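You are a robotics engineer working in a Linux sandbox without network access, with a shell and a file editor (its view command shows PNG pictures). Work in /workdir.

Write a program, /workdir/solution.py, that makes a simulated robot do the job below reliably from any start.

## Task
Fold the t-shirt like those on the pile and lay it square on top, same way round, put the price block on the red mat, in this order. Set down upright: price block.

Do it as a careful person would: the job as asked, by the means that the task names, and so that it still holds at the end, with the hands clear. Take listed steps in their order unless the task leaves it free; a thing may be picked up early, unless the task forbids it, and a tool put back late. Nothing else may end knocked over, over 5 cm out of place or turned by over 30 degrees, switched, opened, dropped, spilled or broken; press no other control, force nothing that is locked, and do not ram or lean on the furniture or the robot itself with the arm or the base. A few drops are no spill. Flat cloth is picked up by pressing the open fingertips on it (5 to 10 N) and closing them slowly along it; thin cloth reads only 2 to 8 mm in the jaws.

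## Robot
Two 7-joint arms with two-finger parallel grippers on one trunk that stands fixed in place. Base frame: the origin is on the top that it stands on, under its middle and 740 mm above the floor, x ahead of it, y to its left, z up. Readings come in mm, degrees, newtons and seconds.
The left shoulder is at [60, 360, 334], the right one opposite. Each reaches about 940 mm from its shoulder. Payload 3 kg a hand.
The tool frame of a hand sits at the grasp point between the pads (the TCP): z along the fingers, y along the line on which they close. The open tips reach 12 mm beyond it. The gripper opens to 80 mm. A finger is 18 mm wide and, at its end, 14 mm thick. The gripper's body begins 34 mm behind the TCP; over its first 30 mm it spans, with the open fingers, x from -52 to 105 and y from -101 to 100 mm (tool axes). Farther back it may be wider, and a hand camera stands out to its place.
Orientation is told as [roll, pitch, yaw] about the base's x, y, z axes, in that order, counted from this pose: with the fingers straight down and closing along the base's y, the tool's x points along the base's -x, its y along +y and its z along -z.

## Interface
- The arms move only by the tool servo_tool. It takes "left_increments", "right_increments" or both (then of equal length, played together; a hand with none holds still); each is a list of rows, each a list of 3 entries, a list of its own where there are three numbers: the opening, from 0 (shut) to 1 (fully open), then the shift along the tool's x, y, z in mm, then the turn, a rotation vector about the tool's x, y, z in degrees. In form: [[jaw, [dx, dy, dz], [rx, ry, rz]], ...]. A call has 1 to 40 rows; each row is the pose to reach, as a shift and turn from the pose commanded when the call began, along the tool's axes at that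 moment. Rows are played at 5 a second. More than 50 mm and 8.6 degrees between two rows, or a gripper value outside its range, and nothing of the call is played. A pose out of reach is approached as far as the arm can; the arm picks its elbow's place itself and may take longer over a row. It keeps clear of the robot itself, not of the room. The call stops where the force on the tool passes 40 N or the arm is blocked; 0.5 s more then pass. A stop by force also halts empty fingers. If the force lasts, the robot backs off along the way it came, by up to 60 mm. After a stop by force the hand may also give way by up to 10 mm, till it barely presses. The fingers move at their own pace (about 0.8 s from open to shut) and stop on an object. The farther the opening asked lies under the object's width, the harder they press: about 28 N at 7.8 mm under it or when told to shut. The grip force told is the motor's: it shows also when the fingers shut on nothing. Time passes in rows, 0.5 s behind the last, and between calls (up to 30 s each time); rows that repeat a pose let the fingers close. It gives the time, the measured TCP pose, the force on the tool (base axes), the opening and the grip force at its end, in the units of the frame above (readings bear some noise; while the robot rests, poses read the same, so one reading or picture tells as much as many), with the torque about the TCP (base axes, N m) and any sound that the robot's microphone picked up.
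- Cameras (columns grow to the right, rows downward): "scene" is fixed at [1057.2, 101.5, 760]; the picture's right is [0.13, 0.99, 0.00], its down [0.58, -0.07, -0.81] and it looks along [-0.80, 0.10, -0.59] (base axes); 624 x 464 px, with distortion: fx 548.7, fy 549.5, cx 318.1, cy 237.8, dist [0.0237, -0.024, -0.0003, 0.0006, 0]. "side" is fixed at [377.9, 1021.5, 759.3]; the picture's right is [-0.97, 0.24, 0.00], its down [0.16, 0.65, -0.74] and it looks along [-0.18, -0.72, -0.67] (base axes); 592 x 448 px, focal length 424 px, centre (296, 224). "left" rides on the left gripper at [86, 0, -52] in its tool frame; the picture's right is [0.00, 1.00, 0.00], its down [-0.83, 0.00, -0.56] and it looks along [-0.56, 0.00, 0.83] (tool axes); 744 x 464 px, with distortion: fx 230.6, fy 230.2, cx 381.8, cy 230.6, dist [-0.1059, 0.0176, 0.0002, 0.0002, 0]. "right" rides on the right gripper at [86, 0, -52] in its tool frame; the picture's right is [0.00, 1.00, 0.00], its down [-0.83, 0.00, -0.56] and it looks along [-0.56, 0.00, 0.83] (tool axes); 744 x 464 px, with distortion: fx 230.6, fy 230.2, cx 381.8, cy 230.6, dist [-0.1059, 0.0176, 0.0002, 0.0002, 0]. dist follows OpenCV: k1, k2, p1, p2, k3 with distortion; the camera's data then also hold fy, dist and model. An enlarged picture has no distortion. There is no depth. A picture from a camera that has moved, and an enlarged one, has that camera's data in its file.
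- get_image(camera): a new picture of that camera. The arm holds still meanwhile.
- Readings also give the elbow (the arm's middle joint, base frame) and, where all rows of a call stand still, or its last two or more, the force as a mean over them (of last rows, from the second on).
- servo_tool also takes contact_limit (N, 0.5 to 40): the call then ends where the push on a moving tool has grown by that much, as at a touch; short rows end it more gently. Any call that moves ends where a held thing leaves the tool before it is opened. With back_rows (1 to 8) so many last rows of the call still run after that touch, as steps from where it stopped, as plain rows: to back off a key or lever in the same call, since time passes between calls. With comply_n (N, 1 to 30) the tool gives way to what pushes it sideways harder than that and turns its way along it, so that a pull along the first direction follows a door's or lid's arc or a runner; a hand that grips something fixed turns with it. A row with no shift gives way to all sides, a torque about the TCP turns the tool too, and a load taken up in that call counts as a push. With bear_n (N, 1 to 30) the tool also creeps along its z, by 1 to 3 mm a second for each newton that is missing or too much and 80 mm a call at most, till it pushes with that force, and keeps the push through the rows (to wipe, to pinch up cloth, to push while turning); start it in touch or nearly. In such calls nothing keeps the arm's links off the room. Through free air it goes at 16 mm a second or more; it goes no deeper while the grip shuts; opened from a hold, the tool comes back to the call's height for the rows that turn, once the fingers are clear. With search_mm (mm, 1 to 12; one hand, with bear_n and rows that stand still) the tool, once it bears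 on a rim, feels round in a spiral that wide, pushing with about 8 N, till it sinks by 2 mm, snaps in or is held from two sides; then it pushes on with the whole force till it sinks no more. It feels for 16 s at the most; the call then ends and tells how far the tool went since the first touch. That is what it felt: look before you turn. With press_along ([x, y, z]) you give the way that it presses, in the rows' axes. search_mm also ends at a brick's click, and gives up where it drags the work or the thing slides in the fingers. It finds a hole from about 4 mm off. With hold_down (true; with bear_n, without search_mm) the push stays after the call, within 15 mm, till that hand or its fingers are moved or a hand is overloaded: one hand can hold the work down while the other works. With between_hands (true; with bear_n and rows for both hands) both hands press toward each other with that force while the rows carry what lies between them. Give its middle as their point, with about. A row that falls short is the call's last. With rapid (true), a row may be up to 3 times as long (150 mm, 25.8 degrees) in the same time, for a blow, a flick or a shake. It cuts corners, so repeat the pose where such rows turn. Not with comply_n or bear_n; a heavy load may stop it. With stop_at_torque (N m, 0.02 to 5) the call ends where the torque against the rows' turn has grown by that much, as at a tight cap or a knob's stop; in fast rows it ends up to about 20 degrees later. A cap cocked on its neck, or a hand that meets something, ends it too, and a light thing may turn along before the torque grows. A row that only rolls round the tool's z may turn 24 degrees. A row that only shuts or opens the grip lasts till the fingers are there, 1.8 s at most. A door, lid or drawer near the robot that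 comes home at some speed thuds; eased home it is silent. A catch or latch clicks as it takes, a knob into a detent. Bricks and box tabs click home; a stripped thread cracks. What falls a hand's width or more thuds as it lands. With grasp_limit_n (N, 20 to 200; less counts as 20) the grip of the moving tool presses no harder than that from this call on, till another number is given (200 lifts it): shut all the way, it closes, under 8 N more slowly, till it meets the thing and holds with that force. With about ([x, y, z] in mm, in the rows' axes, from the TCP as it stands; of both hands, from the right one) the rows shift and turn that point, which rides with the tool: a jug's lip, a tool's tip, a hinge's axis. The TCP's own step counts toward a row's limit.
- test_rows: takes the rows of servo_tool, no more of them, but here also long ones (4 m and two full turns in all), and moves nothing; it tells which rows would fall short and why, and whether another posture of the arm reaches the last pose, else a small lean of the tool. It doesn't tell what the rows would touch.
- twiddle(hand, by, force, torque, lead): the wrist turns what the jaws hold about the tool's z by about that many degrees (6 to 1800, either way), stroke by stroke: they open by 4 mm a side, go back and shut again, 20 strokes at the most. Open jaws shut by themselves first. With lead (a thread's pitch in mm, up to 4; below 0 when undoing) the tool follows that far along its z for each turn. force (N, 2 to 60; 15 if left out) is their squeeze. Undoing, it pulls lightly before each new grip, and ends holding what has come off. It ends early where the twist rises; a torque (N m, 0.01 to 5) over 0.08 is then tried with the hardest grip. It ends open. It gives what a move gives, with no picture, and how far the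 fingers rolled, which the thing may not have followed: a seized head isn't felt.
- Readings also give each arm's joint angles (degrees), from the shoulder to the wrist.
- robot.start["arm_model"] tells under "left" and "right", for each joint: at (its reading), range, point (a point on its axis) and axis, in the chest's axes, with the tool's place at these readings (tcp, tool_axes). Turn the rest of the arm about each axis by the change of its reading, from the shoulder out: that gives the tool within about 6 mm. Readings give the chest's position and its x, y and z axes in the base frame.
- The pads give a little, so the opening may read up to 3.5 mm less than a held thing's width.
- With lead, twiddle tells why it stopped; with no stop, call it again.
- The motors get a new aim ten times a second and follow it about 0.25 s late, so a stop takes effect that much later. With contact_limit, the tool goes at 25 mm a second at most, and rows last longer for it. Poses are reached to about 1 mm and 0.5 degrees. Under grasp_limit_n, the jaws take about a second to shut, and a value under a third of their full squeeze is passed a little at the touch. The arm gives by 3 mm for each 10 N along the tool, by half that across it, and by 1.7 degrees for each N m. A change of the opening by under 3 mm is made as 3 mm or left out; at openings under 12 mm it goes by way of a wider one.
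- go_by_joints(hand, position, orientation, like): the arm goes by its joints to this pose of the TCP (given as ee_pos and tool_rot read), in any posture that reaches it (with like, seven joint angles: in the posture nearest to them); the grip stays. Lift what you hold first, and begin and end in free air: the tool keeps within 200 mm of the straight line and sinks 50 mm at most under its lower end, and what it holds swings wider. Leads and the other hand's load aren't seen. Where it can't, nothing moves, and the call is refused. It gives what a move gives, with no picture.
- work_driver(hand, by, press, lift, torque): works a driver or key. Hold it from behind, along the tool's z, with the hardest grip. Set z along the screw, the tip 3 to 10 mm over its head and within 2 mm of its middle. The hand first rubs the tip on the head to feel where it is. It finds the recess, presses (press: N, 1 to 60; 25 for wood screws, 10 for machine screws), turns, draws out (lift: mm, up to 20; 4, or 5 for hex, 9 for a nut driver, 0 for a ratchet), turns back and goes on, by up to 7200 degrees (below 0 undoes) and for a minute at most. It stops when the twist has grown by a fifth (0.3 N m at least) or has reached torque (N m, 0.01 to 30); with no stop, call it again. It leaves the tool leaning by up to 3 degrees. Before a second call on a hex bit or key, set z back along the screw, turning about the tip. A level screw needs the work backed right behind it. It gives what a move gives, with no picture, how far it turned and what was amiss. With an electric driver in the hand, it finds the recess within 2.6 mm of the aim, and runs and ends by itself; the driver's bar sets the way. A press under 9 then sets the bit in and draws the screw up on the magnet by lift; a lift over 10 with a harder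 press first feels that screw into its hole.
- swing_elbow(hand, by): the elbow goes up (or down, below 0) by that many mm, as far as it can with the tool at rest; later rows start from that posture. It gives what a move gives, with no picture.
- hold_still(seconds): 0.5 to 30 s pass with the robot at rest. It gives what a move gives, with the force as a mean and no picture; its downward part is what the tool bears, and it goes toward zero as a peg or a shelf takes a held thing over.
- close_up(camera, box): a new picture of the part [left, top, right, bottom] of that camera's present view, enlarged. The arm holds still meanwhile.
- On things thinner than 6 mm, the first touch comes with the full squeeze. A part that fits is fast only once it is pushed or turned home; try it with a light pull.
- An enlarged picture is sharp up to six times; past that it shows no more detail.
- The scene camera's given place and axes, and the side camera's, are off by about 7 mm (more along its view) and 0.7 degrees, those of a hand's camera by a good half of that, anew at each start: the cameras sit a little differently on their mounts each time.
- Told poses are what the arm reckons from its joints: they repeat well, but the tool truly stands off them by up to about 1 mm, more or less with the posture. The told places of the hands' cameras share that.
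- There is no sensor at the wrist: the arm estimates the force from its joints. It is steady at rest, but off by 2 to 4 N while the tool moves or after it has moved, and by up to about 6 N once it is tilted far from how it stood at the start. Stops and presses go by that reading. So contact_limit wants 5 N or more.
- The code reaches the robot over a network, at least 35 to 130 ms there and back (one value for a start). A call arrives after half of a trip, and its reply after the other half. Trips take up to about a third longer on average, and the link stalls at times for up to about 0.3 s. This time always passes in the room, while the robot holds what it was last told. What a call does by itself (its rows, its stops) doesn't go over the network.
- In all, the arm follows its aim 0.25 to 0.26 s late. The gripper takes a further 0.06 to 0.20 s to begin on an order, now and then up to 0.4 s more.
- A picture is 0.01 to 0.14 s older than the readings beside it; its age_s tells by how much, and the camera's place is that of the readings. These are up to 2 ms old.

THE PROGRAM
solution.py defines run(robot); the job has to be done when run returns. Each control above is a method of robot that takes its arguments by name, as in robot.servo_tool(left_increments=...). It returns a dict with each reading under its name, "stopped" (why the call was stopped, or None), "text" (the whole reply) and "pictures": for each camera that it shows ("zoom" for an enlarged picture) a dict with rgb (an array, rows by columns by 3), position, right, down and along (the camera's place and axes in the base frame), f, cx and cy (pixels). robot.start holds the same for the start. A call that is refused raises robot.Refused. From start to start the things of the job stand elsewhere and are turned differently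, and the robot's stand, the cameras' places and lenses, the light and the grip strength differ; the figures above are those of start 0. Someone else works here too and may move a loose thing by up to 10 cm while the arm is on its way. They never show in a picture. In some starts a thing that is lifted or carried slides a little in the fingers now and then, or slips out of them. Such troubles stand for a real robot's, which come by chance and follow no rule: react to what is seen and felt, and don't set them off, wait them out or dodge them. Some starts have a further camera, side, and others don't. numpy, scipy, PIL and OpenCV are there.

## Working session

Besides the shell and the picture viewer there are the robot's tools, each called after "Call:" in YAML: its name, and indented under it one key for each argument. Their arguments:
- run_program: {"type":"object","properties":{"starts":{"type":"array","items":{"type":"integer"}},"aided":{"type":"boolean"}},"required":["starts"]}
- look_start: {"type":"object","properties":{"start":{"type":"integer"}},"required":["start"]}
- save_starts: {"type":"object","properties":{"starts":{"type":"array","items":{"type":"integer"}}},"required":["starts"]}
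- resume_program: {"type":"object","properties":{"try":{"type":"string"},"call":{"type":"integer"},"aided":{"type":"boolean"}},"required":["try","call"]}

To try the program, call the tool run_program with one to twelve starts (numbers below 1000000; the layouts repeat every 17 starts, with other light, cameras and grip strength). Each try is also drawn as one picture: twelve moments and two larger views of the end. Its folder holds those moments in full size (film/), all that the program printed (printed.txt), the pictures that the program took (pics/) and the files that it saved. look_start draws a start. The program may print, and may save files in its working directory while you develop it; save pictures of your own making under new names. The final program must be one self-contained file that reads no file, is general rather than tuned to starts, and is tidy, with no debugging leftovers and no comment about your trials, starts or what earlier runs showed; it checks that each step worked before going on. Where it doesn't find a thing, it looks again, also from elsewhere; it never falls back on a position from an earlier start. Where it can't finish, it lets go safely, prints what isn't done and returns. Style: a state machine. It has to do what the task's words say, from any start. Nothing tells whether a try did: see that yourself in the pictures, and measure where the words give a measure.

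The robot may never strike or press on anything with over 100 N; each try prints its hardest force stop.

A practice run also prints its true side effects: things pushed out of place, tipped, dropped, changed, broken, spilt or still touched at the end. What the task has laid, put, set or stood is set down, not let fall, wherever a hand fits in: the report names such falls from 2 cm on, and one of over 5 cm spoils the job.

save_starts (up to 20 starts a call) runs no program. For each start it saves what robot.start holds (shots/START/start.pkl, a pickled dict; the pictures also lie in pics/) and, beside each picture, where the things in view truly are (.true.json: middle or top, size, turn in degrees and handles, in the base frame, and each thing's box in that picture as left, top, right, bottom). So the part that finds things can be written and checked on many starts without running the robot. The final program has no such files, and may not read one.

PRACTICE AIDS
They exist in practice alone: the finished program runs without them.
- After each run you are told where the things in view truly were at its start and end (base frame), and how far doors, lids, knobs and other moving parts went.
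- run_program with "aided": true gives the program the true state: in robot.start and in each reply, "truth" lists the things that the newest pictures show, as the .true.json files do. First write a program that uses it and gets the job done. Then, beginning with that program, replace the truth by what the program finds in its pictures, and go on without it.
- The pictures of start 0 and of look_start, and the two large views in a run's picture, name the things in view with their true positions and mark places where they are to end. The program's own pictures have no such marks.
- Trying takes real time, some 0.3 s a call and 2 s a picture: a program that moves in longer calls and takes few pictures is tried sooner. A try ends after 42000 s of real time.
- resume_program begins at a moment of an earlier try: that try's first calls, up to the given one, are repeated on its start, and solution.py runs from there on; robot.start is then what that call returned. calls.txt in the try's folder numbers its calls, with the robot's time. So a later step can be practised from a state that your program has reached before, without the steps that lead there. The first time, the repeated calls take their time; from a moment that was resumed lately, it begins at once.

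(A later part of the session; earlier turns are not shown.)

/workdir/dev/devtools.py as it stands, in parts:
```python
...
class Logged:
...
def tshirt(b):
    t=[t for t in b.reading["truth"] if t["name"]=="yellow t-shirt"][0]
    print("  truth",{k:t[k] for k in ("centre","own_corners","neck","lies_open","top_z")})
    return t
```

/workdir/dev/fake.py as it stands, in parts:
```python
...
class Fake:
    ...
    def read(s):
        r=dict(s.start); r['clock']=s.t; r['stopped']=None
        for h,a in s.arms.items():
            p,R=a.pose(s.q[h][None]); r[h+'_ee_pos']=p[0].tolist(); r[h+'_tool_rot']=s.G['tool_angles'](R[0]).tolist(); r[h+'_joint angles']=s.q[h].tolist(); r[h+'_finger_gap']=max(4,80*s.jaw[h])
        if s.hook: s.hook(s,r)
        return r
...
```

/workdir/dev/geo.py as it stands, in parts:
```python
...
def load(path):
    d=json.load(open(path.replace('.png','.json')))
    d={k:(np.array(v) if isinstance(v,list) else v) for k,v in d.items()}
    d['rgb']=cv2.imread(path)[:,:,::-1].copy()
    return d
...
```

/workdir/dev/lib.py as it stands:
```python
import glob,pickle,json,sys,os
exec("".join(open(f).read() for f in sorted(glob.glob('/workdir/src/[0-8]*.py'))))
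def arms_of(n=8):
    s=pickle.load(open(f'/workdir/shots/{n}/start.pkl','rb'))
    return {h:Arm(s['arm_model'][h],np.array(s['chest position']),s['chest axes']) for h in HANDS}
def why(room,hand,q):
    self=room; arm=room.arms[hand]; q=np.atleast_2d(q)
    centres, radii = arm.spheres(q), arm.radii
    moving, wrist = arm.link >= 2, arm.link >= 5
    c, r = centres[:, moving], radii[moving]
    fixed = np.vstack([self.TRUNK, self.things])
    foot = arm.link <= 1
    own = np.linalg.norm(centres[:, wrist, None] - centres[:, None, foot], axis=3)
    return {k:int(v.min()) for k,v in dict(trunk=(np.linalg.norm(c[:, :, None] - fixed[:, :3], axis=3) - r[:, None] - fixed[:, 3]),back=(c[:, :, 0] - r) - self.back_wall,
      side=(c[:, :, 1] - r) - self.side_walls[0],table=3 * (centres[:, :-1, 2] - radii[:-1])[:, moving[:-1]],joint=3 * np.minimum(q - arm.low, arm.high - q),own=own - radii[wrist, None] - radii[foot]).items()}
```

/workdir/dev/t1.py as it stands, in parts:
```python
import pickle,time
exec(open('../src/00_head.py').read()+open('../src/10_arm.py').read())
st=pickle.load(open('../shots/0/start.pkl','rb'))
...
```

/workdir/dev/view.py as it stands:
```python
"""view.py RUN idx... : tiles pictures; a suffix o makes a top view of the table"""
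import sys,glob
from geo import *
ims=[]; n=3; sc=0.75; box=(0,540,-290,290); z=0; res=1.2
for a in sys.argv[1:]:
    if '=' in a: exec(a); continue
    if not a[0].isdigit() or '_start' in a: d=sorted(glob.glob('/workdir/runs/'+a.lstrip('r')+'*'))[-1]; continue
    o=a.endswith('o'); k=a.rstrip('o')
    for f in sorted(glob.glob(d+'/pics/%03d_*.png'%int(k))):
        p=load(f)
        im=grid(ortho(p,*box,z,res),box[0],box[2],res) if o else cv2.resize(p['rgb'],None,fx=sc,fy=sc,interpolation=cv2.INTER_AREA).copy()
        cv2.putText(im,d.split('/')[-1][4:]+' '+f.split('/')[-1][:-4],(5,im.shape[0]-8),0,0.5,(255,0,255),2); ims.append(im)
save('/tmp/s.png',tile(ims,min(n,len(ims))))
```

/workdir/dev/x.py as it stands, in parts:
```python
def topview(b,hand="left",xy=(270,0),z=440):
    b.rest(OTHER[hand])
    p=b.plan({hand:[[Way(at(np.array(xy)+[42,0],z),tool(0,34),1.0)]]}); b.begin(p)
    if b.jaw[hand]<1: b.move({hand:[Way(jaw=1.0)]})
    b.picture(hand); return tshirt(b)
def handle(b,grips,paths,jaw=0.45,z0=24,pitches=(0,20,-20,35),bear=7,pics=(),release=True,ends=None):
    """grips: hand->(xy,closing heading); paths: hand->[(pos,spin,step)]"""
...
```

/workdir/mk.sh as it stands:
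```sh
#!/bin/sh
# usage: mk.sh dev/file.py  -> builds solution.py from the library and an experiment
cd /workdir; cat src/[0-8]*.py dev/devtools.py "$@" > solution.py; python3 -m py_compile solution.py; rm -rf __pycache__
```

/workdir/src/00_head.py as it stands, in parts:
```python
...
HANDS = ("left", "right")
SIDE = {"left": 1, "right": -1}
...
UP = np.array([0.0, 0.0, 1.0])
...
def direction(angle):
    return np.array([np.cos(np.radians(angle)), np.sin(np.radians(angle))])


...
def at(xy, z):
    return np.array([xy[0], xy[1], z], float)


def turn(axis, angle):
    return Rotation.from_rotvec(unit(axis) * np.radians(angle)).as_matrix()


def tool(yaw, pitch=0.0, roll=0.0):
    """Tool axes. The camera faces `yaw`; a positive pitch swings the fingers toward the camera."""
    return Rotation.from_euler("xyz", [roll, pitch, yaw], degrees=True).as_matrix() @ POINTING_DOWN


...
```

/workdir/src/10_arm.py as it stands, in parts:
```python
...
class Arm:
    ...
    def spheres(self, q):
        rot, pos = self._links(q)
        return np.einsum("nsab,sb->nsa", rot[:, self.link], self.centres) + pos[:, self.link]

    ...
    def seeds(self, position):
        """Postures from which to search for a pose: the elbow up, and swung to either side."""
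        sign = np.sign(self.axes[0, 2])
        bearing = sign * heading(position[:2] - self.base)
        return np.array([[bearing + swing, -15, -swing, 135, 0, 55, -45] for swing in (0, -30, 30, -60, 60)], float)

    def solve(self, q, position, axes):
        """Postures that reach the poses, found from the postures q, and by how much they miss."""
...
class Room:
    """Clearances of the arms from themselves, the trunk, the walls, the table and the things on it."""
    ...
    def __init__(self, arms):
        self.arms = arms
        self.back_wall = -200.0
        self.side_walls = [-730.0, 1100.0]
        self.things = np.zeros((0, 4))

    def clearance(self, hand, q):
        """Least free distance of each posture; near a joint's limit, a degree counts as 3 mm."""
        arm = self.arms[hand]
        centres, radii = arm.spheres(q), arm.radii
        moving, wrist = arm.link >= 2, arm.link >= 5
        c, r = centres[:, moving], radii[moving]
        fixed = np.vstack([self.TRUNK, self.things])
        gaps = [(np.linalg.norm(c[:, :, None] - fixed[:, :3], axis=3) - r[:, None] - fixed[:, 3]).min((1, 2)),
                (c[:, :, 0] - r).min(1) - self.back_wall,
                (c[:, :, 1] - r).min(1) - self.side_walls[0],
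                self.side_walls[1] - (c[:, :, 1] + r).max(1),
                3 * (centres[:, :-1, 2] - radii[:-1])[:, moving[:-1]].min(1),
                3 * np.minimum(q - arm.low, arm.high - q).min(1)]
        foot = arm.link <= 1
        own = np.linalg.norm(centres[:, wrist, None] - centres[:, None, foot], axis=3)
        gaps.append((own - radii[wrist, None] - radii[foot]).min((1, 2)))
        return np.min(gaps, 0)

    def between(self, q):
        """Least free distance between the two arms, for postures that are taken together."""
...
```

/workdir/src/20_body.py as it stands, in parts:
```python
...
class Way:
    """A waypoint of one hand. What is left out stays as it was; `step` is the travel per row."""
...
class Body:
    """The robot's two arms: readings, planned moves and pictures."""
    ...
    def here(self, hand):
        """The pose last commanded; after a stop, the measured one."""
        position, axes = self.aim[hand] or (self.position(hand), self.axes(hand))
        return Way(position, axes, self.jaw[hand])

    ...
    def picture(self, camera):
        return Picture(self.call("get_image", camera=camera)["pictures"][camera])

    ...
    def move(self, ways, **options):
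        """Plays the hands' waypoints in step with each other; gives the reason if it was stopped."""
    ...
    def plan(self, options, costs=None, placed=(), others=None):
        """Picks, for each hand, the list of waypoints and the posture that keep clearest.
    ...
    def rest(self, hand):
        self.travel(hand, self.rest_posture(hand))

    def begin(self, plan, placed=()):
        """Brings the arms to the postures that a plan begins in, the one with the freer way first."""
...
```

Call:
resume_program:
  try: "008_start8"
  call: 49
  aided: true

```text
start 8: the program ran to its end; ended at 143 s after 28 calls; force stops 0; side effects: none; picture: runs/009_start8/film.png
truly, at the start (base frame, mm): yellow t-shirt middle [254.0, -52.0, 26.0], its own corners (two of the hem, then the upper outer ends) [[236.0, -47.0, 1.0], [276.0, -101.0, 1.0], [302.0, -134.0, 5.0], [180.0, 14.0, 1.0]], the middle of its top edge [268.0, -166.0, 1.0], 24% lying open; price block middle [396.0, 600.0, 18.0], turned 73.0 degrees; red mat top [397.0, 465.0, 3.0], turned 90.0 degrees; folded yellow t-shirt middle [212.0, 546.0, 52.0], turned 87.0 degrees; folded yellow t-shirt middle [208.0, 555.0, 31.0], turned 88.0 degrees; folded yellow t-shirt middle [203.0, 551.0, 10.0], turned 85.0 degrees
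truly, at the end (base frame, mm): yellow t-shirt middle [306.0, -14.0, 8.0], its own corners (two of the hem, then the upper outer ends) [[501.0, 56.0, 32.0], [487.0, -123.0, 22.0], [222.0, -46.0, 9.0], [218.0, 37.0, 9.0]], the middle of its top edge [116.0, -27.0, 3.0], 45% lying open; price block middle [396.0, 600.0, 18.0], turned 73.0 degrees; red mat top [397.0, 465.0, 3.0], turned 90.0 degrees
F[-1, 2, 1] gap 40.3/0.1 
  #11 go_by t=112.5 (+2.7, real 4) R [460, -361, 360] [0, 0, 0] F[-1, 1, 0] gap 40.3/0.2 
  #12 go_by t=114.9 (+2.4, real 1) L [312, 0, 440] [0, 34, 0] F[-2, 1, 1] gap 40.6/0.0 
  #13 servo t=116.1 (+1.2, real 1) L [312, 0, 440] [0, 34, 0] F[0, 2, 0] gap 80.0/0.0 
  truth {'centre': [303.0, -33.0, 5.0], 'own_corners': [[492.0, 73.0, 31.0], [497.0, -148.0, -49.0], [226.0, -183.0, 1.0], [213.0, 40.0, 9.0]], 'neck': [115.0, -20.0, 9.0], 'lies_open': 0.64, 'top_z': 40.0}
plan 35 {'left': [[0.0, 0.0, 0.0], [0.0, 0.0, 0.0]], 'right': [[0.0, 0.0, 0.0], [0.0, 0.0, 0.0]]}
  #15 go_by t=118.8 (+2.7, real 1) L [225, -184, 84] [0, 0, 0] F[0, -2, 1] gap 80.0/0.1 
  #16 go_by t=120.9 (+2.1, real 1) R [456, -145, 84] [0, 0, 0] F[0, 1, 0] gap 40.3/0.2 
  #17 servo t=122.4 (+1.5, real 6) L [224, -183, 24] [0, 0, 0] F[1, -2, 1] gap 31.9/0.0 R [454, -145, 23] [0, 0, 0] F[0, 1, 0] gap 32.5/0.0 
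  #18 servo t=124.2 (+1.8, real 13) L [225, -183, 17] [0, 0, 0] F[0, 1, 6] gap 31.6/0.0 R [454, -145, 15] [0, 0, 0] F[-1, 0, 6] gap 32.2/0.2 
  #19 servo t=130.6 (+6.4, real 50) L [225, -184, 17] [0, 0, 0] F[1, 1, 7] gap 7.8/8.4 R [455, -145, 15] [0, 0, 0] F[-1, 0, 7] gap 2.6/32.6 
  #20 servo t=132.6 (+2.0, real 12) L [225, -103, 82] [0, 0, 0] F[2, 2, 0] gap 6.7/3.5 R [454, -104, 50] [0, 0, 0] F[-1, 2, 0] gap 2.6/32.9 
  truth {'centre': [305.0, -29.0, 15.0], 'own_corners': [[501.0, 56.0, 33.0], [481.0, -152.0, 11.0], [220.0, -102.0, 48.0], [217.0, 31.0, 9.0]], 'neck': [115.0, -27.0, 7.0], 'lies_open': 0.5, 'top_z': 87.0}
  #22 servo t=134.7 (+2.1, real 12) L [224, -24, 24] [0, 0, 0] F[2, 1, 3] gap 7.0/4.9 R [455, -64, 23] [0, 0, 0] F[0, 0, 1] gap 2.6/33.4 
  truth {'centre': [305.0, -14.0, 7.0], 'own_corners': [[501.0, 56.0, 32.0], [487.0, -114.0, 25.0], [221.0, -35.0, 5.0], [217.0, 31.0, 9.0]], 'neck': [115.0, -27.0, 3.0], 'lies_open': 0.44, 'top_z': 40.0}
  #24 servo t=136.9 (+2.2, real 13) L [224, -24, 134] [0, 0, 0] F[0, -1, 1] gap 40.0/0.1 R [454, -64, 133] [0, 0, 0] F[-1, 1, 0] gap 40.6/0.0 
  #25 go_by t=139.2 (+2.3, real 2) R [460, -360, 360] [0, 0, 0] F[-1, 1, 0] gap 40.6/0.2 
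  #26 go_by t=141.7 (+2.5, real 1) L [312, 0, 440] [0, 34, 0] F[0, 2, 0] gap 40.0/0.0 
  #27 servo t=143.1 (+1.4, real 1) L [312, 0, 440] [0, 34, 0] F[0, 1, 1] gap 80.0/0.2 
  truth {'centre': [306.0, -14.0, 8.0], 'own_corners': [[501.0, 56.0, 32.0], [487.0, -123.0, 22.0], [222.0, -46.0, 9.0], [218.0, 37.0, 9.0]], 'neck': [116.0, -27.0, 3.0], 'lies_open': 0.45, 'top_z': 40.0}
```

```bash
cd /workdir/dev && python3 view.py r009 n=2 sc=1 res=1 $(ls ../runs/009_start8/pics/*.png | xargs -n1 basename | awk -F_ '{printf "%d%s ", $1, ($2=="left.png"?"o":"")}')
```

```text
(no output)
```

View /tmp/s.png

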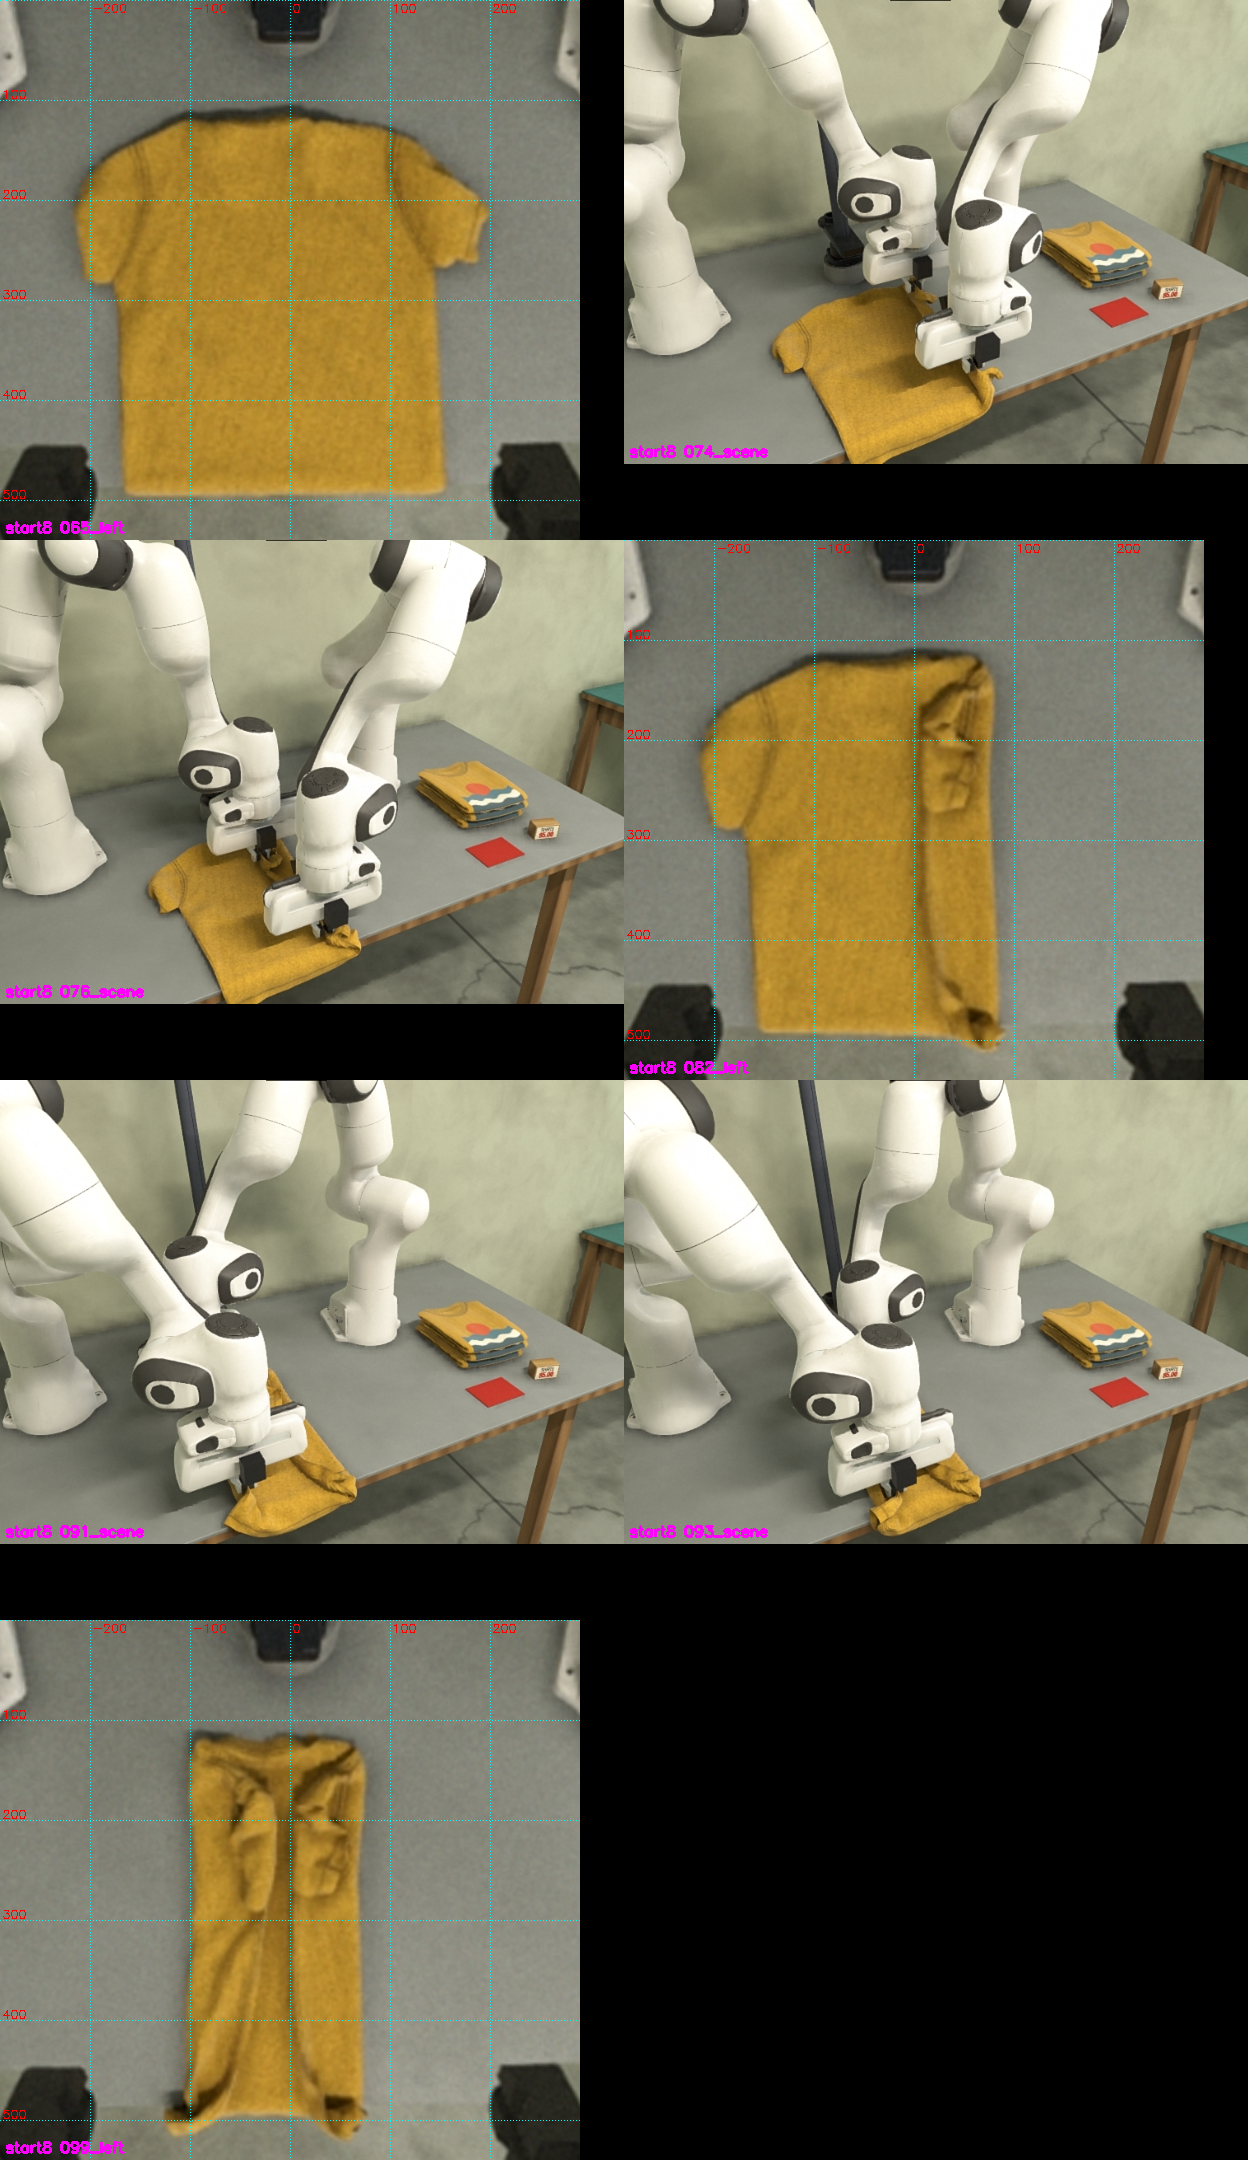

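```bash
cd /workdir && tail -1 runs/009_start8/calls.txt && cat > dev/e8.py <<'E'
def pileview(b,xy):
    p=b.plan({"left":[[Way(at(np.array(xy)+42*direction(a),400),tool(a,34),1.0)] for a in (0,45,90)]}); b.begin(p); b.picture("left"); tshirt(b)
def run(robot):
    robot=Logged(robot); b=Body(robot)
    g={"left":(np.array([130,55.]),0),"right":(np.array([130,-85.]),0)}
    paths={h:[([x,g[h][0][1],z],0,25) for x,z in ((135,80),(150,160),(180,225),(250,200),(320,130),(370,50))] for h in HANDS}
    handle(b,g,paths,jaw=0.45,z0=34,pics=(3,),pitches=(0,-8,-15),ends=(-8,-15))
    topview(b)
E
./mk.sh dev/x.py dev/e8.py && python3 dev/fake.py 8 | grep -e plan -e '!!' -e Err| cut -c1-220
```

```text
77 143.3 s get_image
plan -9 {'left': [[0.0, -8.0, -90.0], [0.0, -8.0, -90.0]], 'right': [[0.0, -15.0, -90.0], [0.0, -15.0, -90.0]]}
     !! clearance {'left': 4, 'between': 115}
     !! clearance {'right': 21, 'between': -9}
     !! clearance {'left': 9, 'right': 12, 'between': -9}
     !! clearance {'left': 9, 'right': 12, 'between': -9}
     !! clearance {'left': 9, 'right': 12, 'between': -9}
     !! clearance {'left': 2, 'right': 21, 'between': -9}
     !! clearance {'left': 17, 'right': 0, 'between': -9}
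     !! clearance {'left': 62, 'right': 0, 'between': -6}
     !! clearance {'right': 27, 'between': -6}
```

```bash
cd /workdir/dev; python3 - <<'E'
from lib import *
A=arms_of(); R=Room(A)
for x,w in ((130,72),(85,80),(100,80)):
  for pitch,roll in ((0,0),(-8,0),(-15,0),(8,0),(0,12)):
    Q={}
    for h in HANDS:
        s=SIDE[h]; pos=np.array([x,s*w,20.]); a=A[h]; q,m=a.solve(a.seeds(pos),pos,tool(-90*s,pitch,-s*roll)); c=R.clearance(h,q)-np.where(m>3,100,0); Q[h]=(q,c)
    best=max(((min(Q['left'][1][i],Q['right'][1][j],R.between({'left':Q['left'][0][i][None],'right':Q['right'][0][j][None]})[0]),i,j) for i in range(5) for j in range(5)))
    _,i,j=best; ql,qr=Q['left'][0][i],Q['right'][0][j]
    a,b=A['left'].spheres(ql[None])[0],A['right'].spheres(qr[None])[0]; d=np.linalg.norm(a[:,None]-b,axis=2)-A['left'].radii[:,None]-A['right'].radii
    print(x,w,pitch,roll,round(best[0]),np.round(ql),why(R,'left',ql),'between',round(d.min()),np.unravel_index(d.argmin(),d.shape))
E
```

```text
130 72 0 0 13 [ 78.  16.  -7. 170. -20.  -5.   1.] {'trunk': 13, 'back': 198, 'side': 740, 'table': 156, 'joint': 13, 'own': 73} between 20 (np.int64(20), np.int64(20))
130 72 -8 0 10 [ 95.  22. -29. 171. -38. -22.  16.] {'trunk': 21, 'back': 178, 'side': 752, 'table': 123, 'joint': 10, 'own': 44} between 46 (np.int64(26), np.int64(26))
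130 72 -15 0 -100 [102.  30. -34. 172. -35. -33.  15.] {'trunk': 39, 'back': 156, 'side': 755, 'table': 81, 'joint': 0, 'own': 24} between 50 (np.int64(11), np.int64(11))
130 72 8 0 -24 [108.  16. -21. 165.  32.  10. -35.] {'trunk': 5, 'back': 130, 'side': 717, 'table': 142, 'joint': 27, 'own': 86} between -24 (np.int64(18), np.int64(18))
130 72 0 12 20 [ 52.  16.  27. 164.  51.   6. -62.] {'trunk': 22, 'back': 210, 'side': 739, 'table': 106, 'joint': 28, 'own': 86} between 20 (np.int64(20), np.int64(20))
85 80 0 0 6 [ 89.  15. -10. 172. -20.  -7.  10.] {'trunk': 15, 'back': 169, 'side': 748, 'table': 156, 'joint': 6, 'own': 58} between 36 (np.int64(20), np.int64(20))
85 80 -8 0 3 [111.  23. -34. 173. -35. -25.  24.] {'trunk': 24, 'back': 129, 'side': 760, 'table': 123, 'joint': 2, 'own': 28} between 62 (np.int64(26), np.int64(26))
85 80 -15 0 -100 [117.  32. -37. 174. -30. -33.  23.] {'trunk': 39, 'back': 97, 'side': 752, 'table': 77, 'joint': 0, 'own': 13} between 46 (np.int64(11), np.int64(11))
85 80 8 0 -8 [117.  15. -20. 166.  40.  10. -33.] {'trunk': 6, 'back': 105, 'side': 725, 'table': 142, 'joint': 23, 'own': 74} between -8 (np.int64(18), np.int64(18))
85 80 0 12 16 [ 56.  17.  34. 165.  66.   3. -67.] {'trunk': 16, 'back': 176, 'side': 747, 'table': 106, 'joint': 26, 'own': 68} between 36 (np.int64(20), np.int64(20))
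100 80 0 0 7 [ 85.  15.  -8. 172. -18.  -7.   5.] {'trunk': 14, 'back': 178, 'side': 747, 'table': 156, 'joint': 6, 'own': 60} between 36 (np.int64(20), np.int64(20))
100 80 -8 0 4 [106.  23. -33. 173. -36. -25.  20.] {'trunk': 23, 'back': 145, 'side': 760, 'table': 123, 'joint': 3, 'own': 30} between 62 (np.int64(26), np.int64(26))
100 80 -15 0 -100 [114.  32. -38. 174. -33. -33.  21.] {'trunk': 45, 'back': 112, 'side': 751, 'table': 79, 'joint': 0, 'own': 11} between 44 (np.int64(11), np.int64(11))
100 80 8 0 -8 [114.  15. -20. 166.  38.   9. -34.] {'trunk': 5, 'back': 114, 'side': 725, 'table': 142, 'joint': 23, 'own': 76} between -8 (np.int64(18), np.int64(18))
100 80 0 12 18 [ 53.  16.  33. 165.  62.   3. -66.] {'trunk': 18, 'back': 191, 'side': 747, 'table': 106, 'joint': 25, 'own': 70} between 36 (np.int64(20), np.int64(20))
```

```bash
cd /workdir && cat >> dev/x.py <<'E'
def back(s,tilt,yaw=0): return turn(UP,yaw)@turn([0,1,0],tilt)@tool(-90*s)
def look(b):
    b.picture("scene"); t=tshirt(b)
    if "side" in b.robot.start["pictures"]: b.picture("side")
    return t
def pileview(b,xy):
    p=b.plan({"left":[[Way(at(np.array(xy)+42*direction(a),400),tool(a,34),1.0)] for a in (0,45,90)]}); b.begin(p); b.picture("left"); tshirt(b)
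def halffold(b,edge,mid,w,near,drag=90,tilt=85,zg=0,over=8):
    xg=edge+18; end=near+drag+over
    def ways(s):
        y=mid+s*w; c=(xg+drag+end)/2; r=(xg+drag-end)/2
        out=[Way([xg+70,y,zg+10],back(s,tilt),1.0),Way([xg,y,zg],step=20),Way([xg+drag-5,y,40],back(s,75),step=25)]
        for a,tl in ((35,60),(65,45),(90,30),(115,15),(145,5)):
            out.append(Way([c+r*np.cos(np.radians(a)),y,25+0.78*r*np.sin(np.radians(a))],back(s,tl),step=30))
        return out+[Way([end,y,42],back(s,0),step=20)]
    p=b.plan({h:[ways(s)] for h,s in SIDE.items()}); print("plan",round(p.clearance)); b.begin(p)
    b.move({h:[Way(jaw=1.0),w_[1]] for h,w_ in p.ways.items()}); b.picture("left"); look(b)
    b.move({h:[Way(jaw=0,rows=3)] for h in HANDS})
    b.move({h:w_[2:6] for h,w_ in p.ways.items()}); look(b)
    b.move({h:w_[6:] for h,w_ in p.ways.items()}); look(b)
    b.move({h:[Way(jaw=0.5,rows=3),Way(b.here(h).position+[0,0,110])] for h in HANDS})
def transfer(b,fold,pile,L=229,tilt=30,endtilt=35):
    a=pile["yaw"]-90; u=direction(a); c=np.array(pile["centre"][:2]); front=c+u*L/2; top=62
    zt=12*np.cos(np.radians(tilt))+54*np.sin(np.radians(tilt))
    opts=[]
    for s in (1,-1):
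        R=back(s,tilt); g=at(fold+[-12,0],zt-1)
        def P(d,z): return at(front+u*d,top+z)
        opts.append([Way(g+[45,0,70],R,1.0),Way(g+[40,0,4]),Way(g,step=15),Way(g+[-40,0,120],back(s,15)),Way(at(fold+[-70,60],330),back(s,0)),Way([360,420,360],back(s,0,a)),Way(P(-150,290)),
           Way(P(-205,235),back(s,10,a),step=25),Way(P(-150,195),back(s,20,a),step=20),Way(P(-75,125),back(s,30,a),step=20),Way(P(-18,32),back(s,endtilt,a),step=20)])
    p=b.plan({"left":opts}); print("plan",round(p.clearance),p.option); b.begin(p); w=p.ways["left"]
    b.move({"left":[Way(jaw=1.0)]+w[1:3]}); look(b)
    b.move({"left":[Way(jaw=0,rows=3)]})
    b.move({"left":w[3:5]}); look(b)
    b.move({"left":w[5:8]}); look(b)
    b.move({"left":w[8:]}); look(b)
    b.move({"left":[Way(jaw=0.6,rows=3),Way(b.here("left").position+at(u*50,30),step=15),Way(b.here("left").position+at(u*70,150))]})
    pileview(b,c)
E
cat > dev/e8.py <<'E'
def run(robot):
    robot=Logged(robot); b=Body(robot)
    b.rest("left")
    halffold(b,488,-17,72,115,drag=70,over=25)
    t=topview(b)
    c=np.array(t["corners"]); fold=np.array([np.sort(c[:,0])[-2:].mean(),t["centre"][1]]); print(c,fold)
    transfer(b,fold,{"centre":[212,546],"yaw":87})
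E
./mk.sh dev/x.py dev/e8.py && python3 dev/fake.py 8 "{'corners':[[400,70,0],[400,-100,0],[190,0,0],[190,0,0]]}"| grep -v truth | grep -B1 -A1 -e plan -e '!!' -e Err| cut -c1-220
```

```text
  #1 go_by t=3.0 (+3.0, real 0) L [460, 360, 360] [0, 0, 0] F[0, 0, 0] gap 80.0/0.1 
plan -406
     !! clearance {'left': -60, 'between': 25}
  #2 go_by t=6.0 (+3.0, real 0) L [546, 121, 71] [-78, -1, -86] F[0, 0, 0] gap 80.0/0.1 
     !! clearance {'right': -109, 'between': 13}
  #3 go_by t=9.0 (+3.0, real 0) R [534, -103, 58] [81, 0, 90] F[0, 0, 0] gap 80.0/0.0 
     !! miss left 67.0773663550639
     !! clearance {'left': -72, 'right': -282, 'between': 40}
  #4 servo t=10.9 (+1.9, real 0) L [533, 45, 60] [-74, -4, -86] F[0, 0, 0] gap 80.0/0.1 R [506, -89, 0] [81, 0, 90] F[0, 0, 0] gap 80.0/0.0 
     !! clearance {'left': -72, 'right': -282, 'between': 40}
  #8 servo t=12.0 (+1.1, real 0) L [533, 45, 60] [-74, -4, -86] F[0, 0, 0] gap 4/0.1 R [506, -89, 0] [81, 0, 90] F[0, 0, 0] gap 4/0.0 
     !! miss left 99.03598039150799
     !! miss right 26.285488970565186
     !! clearance {'left': -110, 'right': -245, 'between': -77}
  #9 servo t=15.1 (+3.1, real 0) L [344, -31, 169] [-103, 17, -138] F[0, 0, 0] gap 4/0.1 R [393, -89, 168] [30, 0, 90] F[0, 0, 0] gap 4/0.0 
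     !! miss left 198.69419170595205
     !! clearance {'left': 0, 'right': 26, 'between': -70}
  #12 servo t=19.6 (+4.5, real 0) L [289, -68, 176] [-110, 47, -156] F[0, 0, 0] gap 4/0.1 R [210, -89, 42] [0, 0, 90] F[0, 0, 0] gap 4/0.0 
     !! miss left 79.85436325137377
     !! miss right 26.69462226163555
     !! clearance {'left': 0, 'right': 9, 'between': -66}
  #15 servo t=21.3 (+1.7, real 0) L [255, -120, 336] [-111, 41, -172] F[0, 0, 0] gap 40.0/0.1 R [210, -89, 152] [0, 0, 90] F[0, 0, 0] gap 40.0/0.0 
     !! clearance {'right': 15, 'between': -71}
  #16 go_by t=24.3 (+3.0, real 0) R [460, -360, 360] [0, 0, 0] F[0, 0, 0] gap 40.0/0.0 
     !! clearance {'left': 0, 'between': -20}
  #17 go_by t=27.3 (+3.0, real 0) L [314, -127, 443] [-115, 39, -166] F[0, 0, 0] gap 40.0/0.1 
     !! clearance {'left': 5, 'between': -56}
  #18 go_by t=30.3 (+3.0, real 0) L [312, 0, 440] [0, 34, 0] F[0, 0, 0] gap 40.0/0.1 
--
 [ 190    0    0]] [400. -52.]
plan -97 {'left': np.int64(0)}
  #21 go_by t=34.0 (+3.0, real 0) L [433, -52, 106] [-30, 0, -90] F[0, 0, 0] gap 80.0/0.1 
--
  #25 servo t=36.8 (+1.1, real 0) L [388, -52, 36] [-30, 0, -90] F[0, 0, 0] gap 4/0.1 
     !! miss left 34.677429969091094
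     !! clearance {'left': 0, 'between': 160}
  #26 servo t=38.9 (+2.1, real 0) L [355, 32, 330] [0, 0, -86] F[0, 0, 0] gap 4/0.1 
     !! miss left 16.048563286533547
     !! clearance {'left': -3, 'between': 283}
  #29 servo t=43.0 (+4.1, real 0) L [122, 551, 297] [-11, 0, -93] F[0, 0, 0] gap 4/0.1 
     !! miss left 6.984805242747532
     !! clearance {'left': 0, 'between': 290}
  #32 servo t=46.7 (+3.7, real 0) L [306, 541, 92] [-36, 0, -93] F[0, 0, 0] gap 4/0.1 
```

```bash
cd /workdir && python3 - <<'E'
import re
s=open('src/10_arm.py').read()
s=s.replace("""        self.things = np.zeros((0, 4))
""","""        self.things = np.zeros((0, 4))
        self.front_edge = np.inf
""")
s=s.replace("""                3 * (centres[:, :-1, 2] - radii[:-1])[:, moving[:-1]].min(1),
""","""                3 * (np.hypot(np.maximum(c[:, :-1, 0] - self.front_edge, 0), np.maximum(c[:, :-1, 2], 0)) - r[:-1]).min(1),
""")
open('src/10_arm.py','w').write(s)
E
cd dev; python3 - <<'E'
from lib import *
A=arms_of(); R=Room(A); R.front_edge=488
def back(s,tilt,yaw=0): return turn(UP,yaw)@turn([0,1,0],tilt)@tool(-90*s)
rng=np.random.default_rng(0)
for h in HANDS:
  s=SIDE[h]; a=A[h]
  for pos,tl in (([506,75*s,0],85),([506,75*s,0],70),([600,75*s,40],70),([506,75*s,0],55),([400,75*s,200],30)):
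    pos=np.array(pos,float)
    q=a.seeds(pos); q,m=a.solve(q,pos,back(s,tl)); c=R.clearance(h,q)-np.where(m>3,100,0)
    print(h,pos,tl,[ (np.round(x).astype(int).tolist(),int(y)) for x,y in zip(q,c) if y>0])
E
```

```text
left [506.  75.   0.] 85 []
left [506.  75.   0.] 70 [([25, 73, -3, 60, 26, 114, -73], 79), ([8, 75, 24, 61, 5, 110, -61], 70), ([38, 76, -26, 58, 43, 121, -81], 67), ([-3, 82, 43, 61, -11, 111, -52], 50), ([42, 79, -33, 58, 49, 124, -84], 61)]
left [600.  75.  40.] 70 []
left [506.  75.   0.] 55 [([28, 59, -4, 81, 23, 93, -76], 120), ([5, 62, 25, 82, 1, 90, -62], 109), ([46, 64, -29, 79, 41, 101, -86], 104), ([-9, 72, 45, 81, -17, 92, -51], 81), ([52, 67, -37, 78, 48, 105, -89], 94)]
left [400.  75. 200.] 30 [([42, 7, -9, 128, 18, 71, -67], 136), ([11, 8, 23, 129, 14, 70, -64], 136), ([75, 10, -42, 128, 23, 73, -71], 137), ([-20, 12, 55, 129, 8, 69, -58], 135), ([106, 28, -77, 126, 39, 82, -84], 143)]
right [506. -75.   0.] 85 []
right [506. -75.   0.] 70 [([25, 73, -3, 60, 26, 114, -73], 79), ([8, 75, 24, 61, 5, 110, -61], 70), ([38, 76, -26, 58, 43, 121, -81], 67), ([-2, 82, 43, 61, -11, 111, -52], 50), ([42, 79, -33, 58, 49, 124, -84], 60)]
right [600. -75.  40.] 70 []
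right [506. -75.   0.] 55 [([28, 59, -4, 81, 23, 93, -76], 120), ([5, 62, 25, 82, 1, 90, -62], 109), ([46, 64, -29, 79, 41, 101, -86], 104), ([-9, 72, 45, 81, -17, 92, -51], 81), ([52, 68, -37, 78, 48, 105, -89], 94)]
right [400. -75. 200.] 30 [([42, 7, -9, 128, 18, 71, -67], 136), ([11, 8, 23, 129, 14, 70, -64], 136), ([75, 10, -42, 128, 23, 73, -71], 138), ([-20, 12, 55, 129, 8, 69, -58], 135), ([106, 28, -77, 126, 39, 82, -84], 143)]
```

```bash
cd /workdir && python3 - <<'E'
import json
for n in range(17):
    T={}
    for cam in ('scene','side','left','right'):
        try:
            for t in json.load(open(f'shots/{n}/pics/000_{cam}.true.json'))['things']:
                k=t['name']
                if k.startswith('folded') and t['centre'][2]<45: continue
                T[k]=t
        except Exception as e: pass
    s=T.get('yellow t-shirt',{}); p=T.get('folded yellow t-shirt',{}); b=T.get('price block',{})
    print(n,'shirt',s.get('centre',[0,0])[:2],'sl3',s.get('own_corners',[[0,0]]*4)[3][:2],'pile',p.get('centre',[0,0])[:2],p.get('yaw'),'mat',T.get('red mat',{}).get('top',[0,0])[:2],'block',b.get('centre',[0,0])[:2],b.get('yaw'))
E
```

```text
0 shirt [233.0, -87.0] sl3 [161.0, -20.0] pile [0, 0] None mat [347.0, 515.0] block [302.0, 683.0] -17.0
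1 shirt [241.0, 34.0] sl3 [174.0, 107.0] pile [192.0, 558.0] 96.0 mat [347.0, 565.0] block [311.0, 762.0] -114.0
2 shirt [146.0, 8.0] sl3 [115.0, 102.0] pile [64.0, 597.0] 91.0 mat [347.0, 565.0] block [277.0, 688.0] -33.0
3 shirt [176.0, -32.0] sl3 [114.0, 46.0] pile [167.0, 654.0] 109.0 mat [347.0, 565.0] block [372.0, 685.0] 116.0
4 shirt [179.0, -6.0] sl3 [97.0, 49.0] pile [109.0, 561.0] 71.0 mat [347.0, 515.0] block [309.0, 718.0] -155.0
5 shirt [248.0, -52.0] sl3 [164.0, 1.0] pile [177.0, 574.0] 108.0 mat [397.0, 565.0] block [399.0, 756.0] -127.0
6 shirt [213.0, 25.0] sl3 [170.0, 115.0] pile [130.0, 586.0] 83.0 mat [347.0, 565.0] block [398.0, 606.0] 98.0
7 shirt [258.0, -45.0] sl3 [171.0, 3.0] pile [136.0, 565.0] 68.0 mat [397.0, 515.0] block [326.0, 578.0] 95.0
8 shirt [254.0, -52.0] sl3 [180.0, 14.0] pile [212.0, 546.0] 87.0 mat [397.0, 465.0] block [396.0, 600.0] 73.0
9 shirt [315.0, -424.0] sl3 [261.0, -341.0] pile [219.0, 36.0] 71.0 mat [397.0, 115.0] block [372.0, 234.0] -26.0
10 shirt [217.0, -90.0] sl3 [159.0, -10.0] pile [105.0, 610.0] 103.0 mat [397.0, 565.0] block [381.0, 722.0] 26.0
11 shirt [184.0, -61.0] sl3 [102.0, -6.0] pile [168.0, 563.0] 90.0 mat [347.0, 565.0] block [329.0, 719.0] -167.0
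12 shirt [241.0, -1.0] sl3 [157.0, 50.0] pile [145.0, 580.0] 69.0 mat [397.0, 515.0] block [372.0, 766.0] -173.0
13 shirt [184.0, -95.0] sl3 [131.0, -12.0] pile [214.0, 557.0] 62.0 mat [397.0, 515.0] block [425.0, 641.0] 118.0
14 shirt [238.0, -13.0] sl3 [172.0, 61.0] pile [149.0, 591.0] 75.0 mat [347.0, 565.0] block [355.0, 674.0] -122.0
15 shirt [237.0, -55.0] sl3 [206.0, 38.0] pile [146.0, 572.0] 61.0 mat [347.0, 565.0] block [384.0, 644.0] -89.0
16 shirt [290.0, -196.0] sl3 [244.0, -108.0] pile [178.0, 539.0] 78.0 mat [397.0, 465.0] block [334.0, 724.0] 92.0
```

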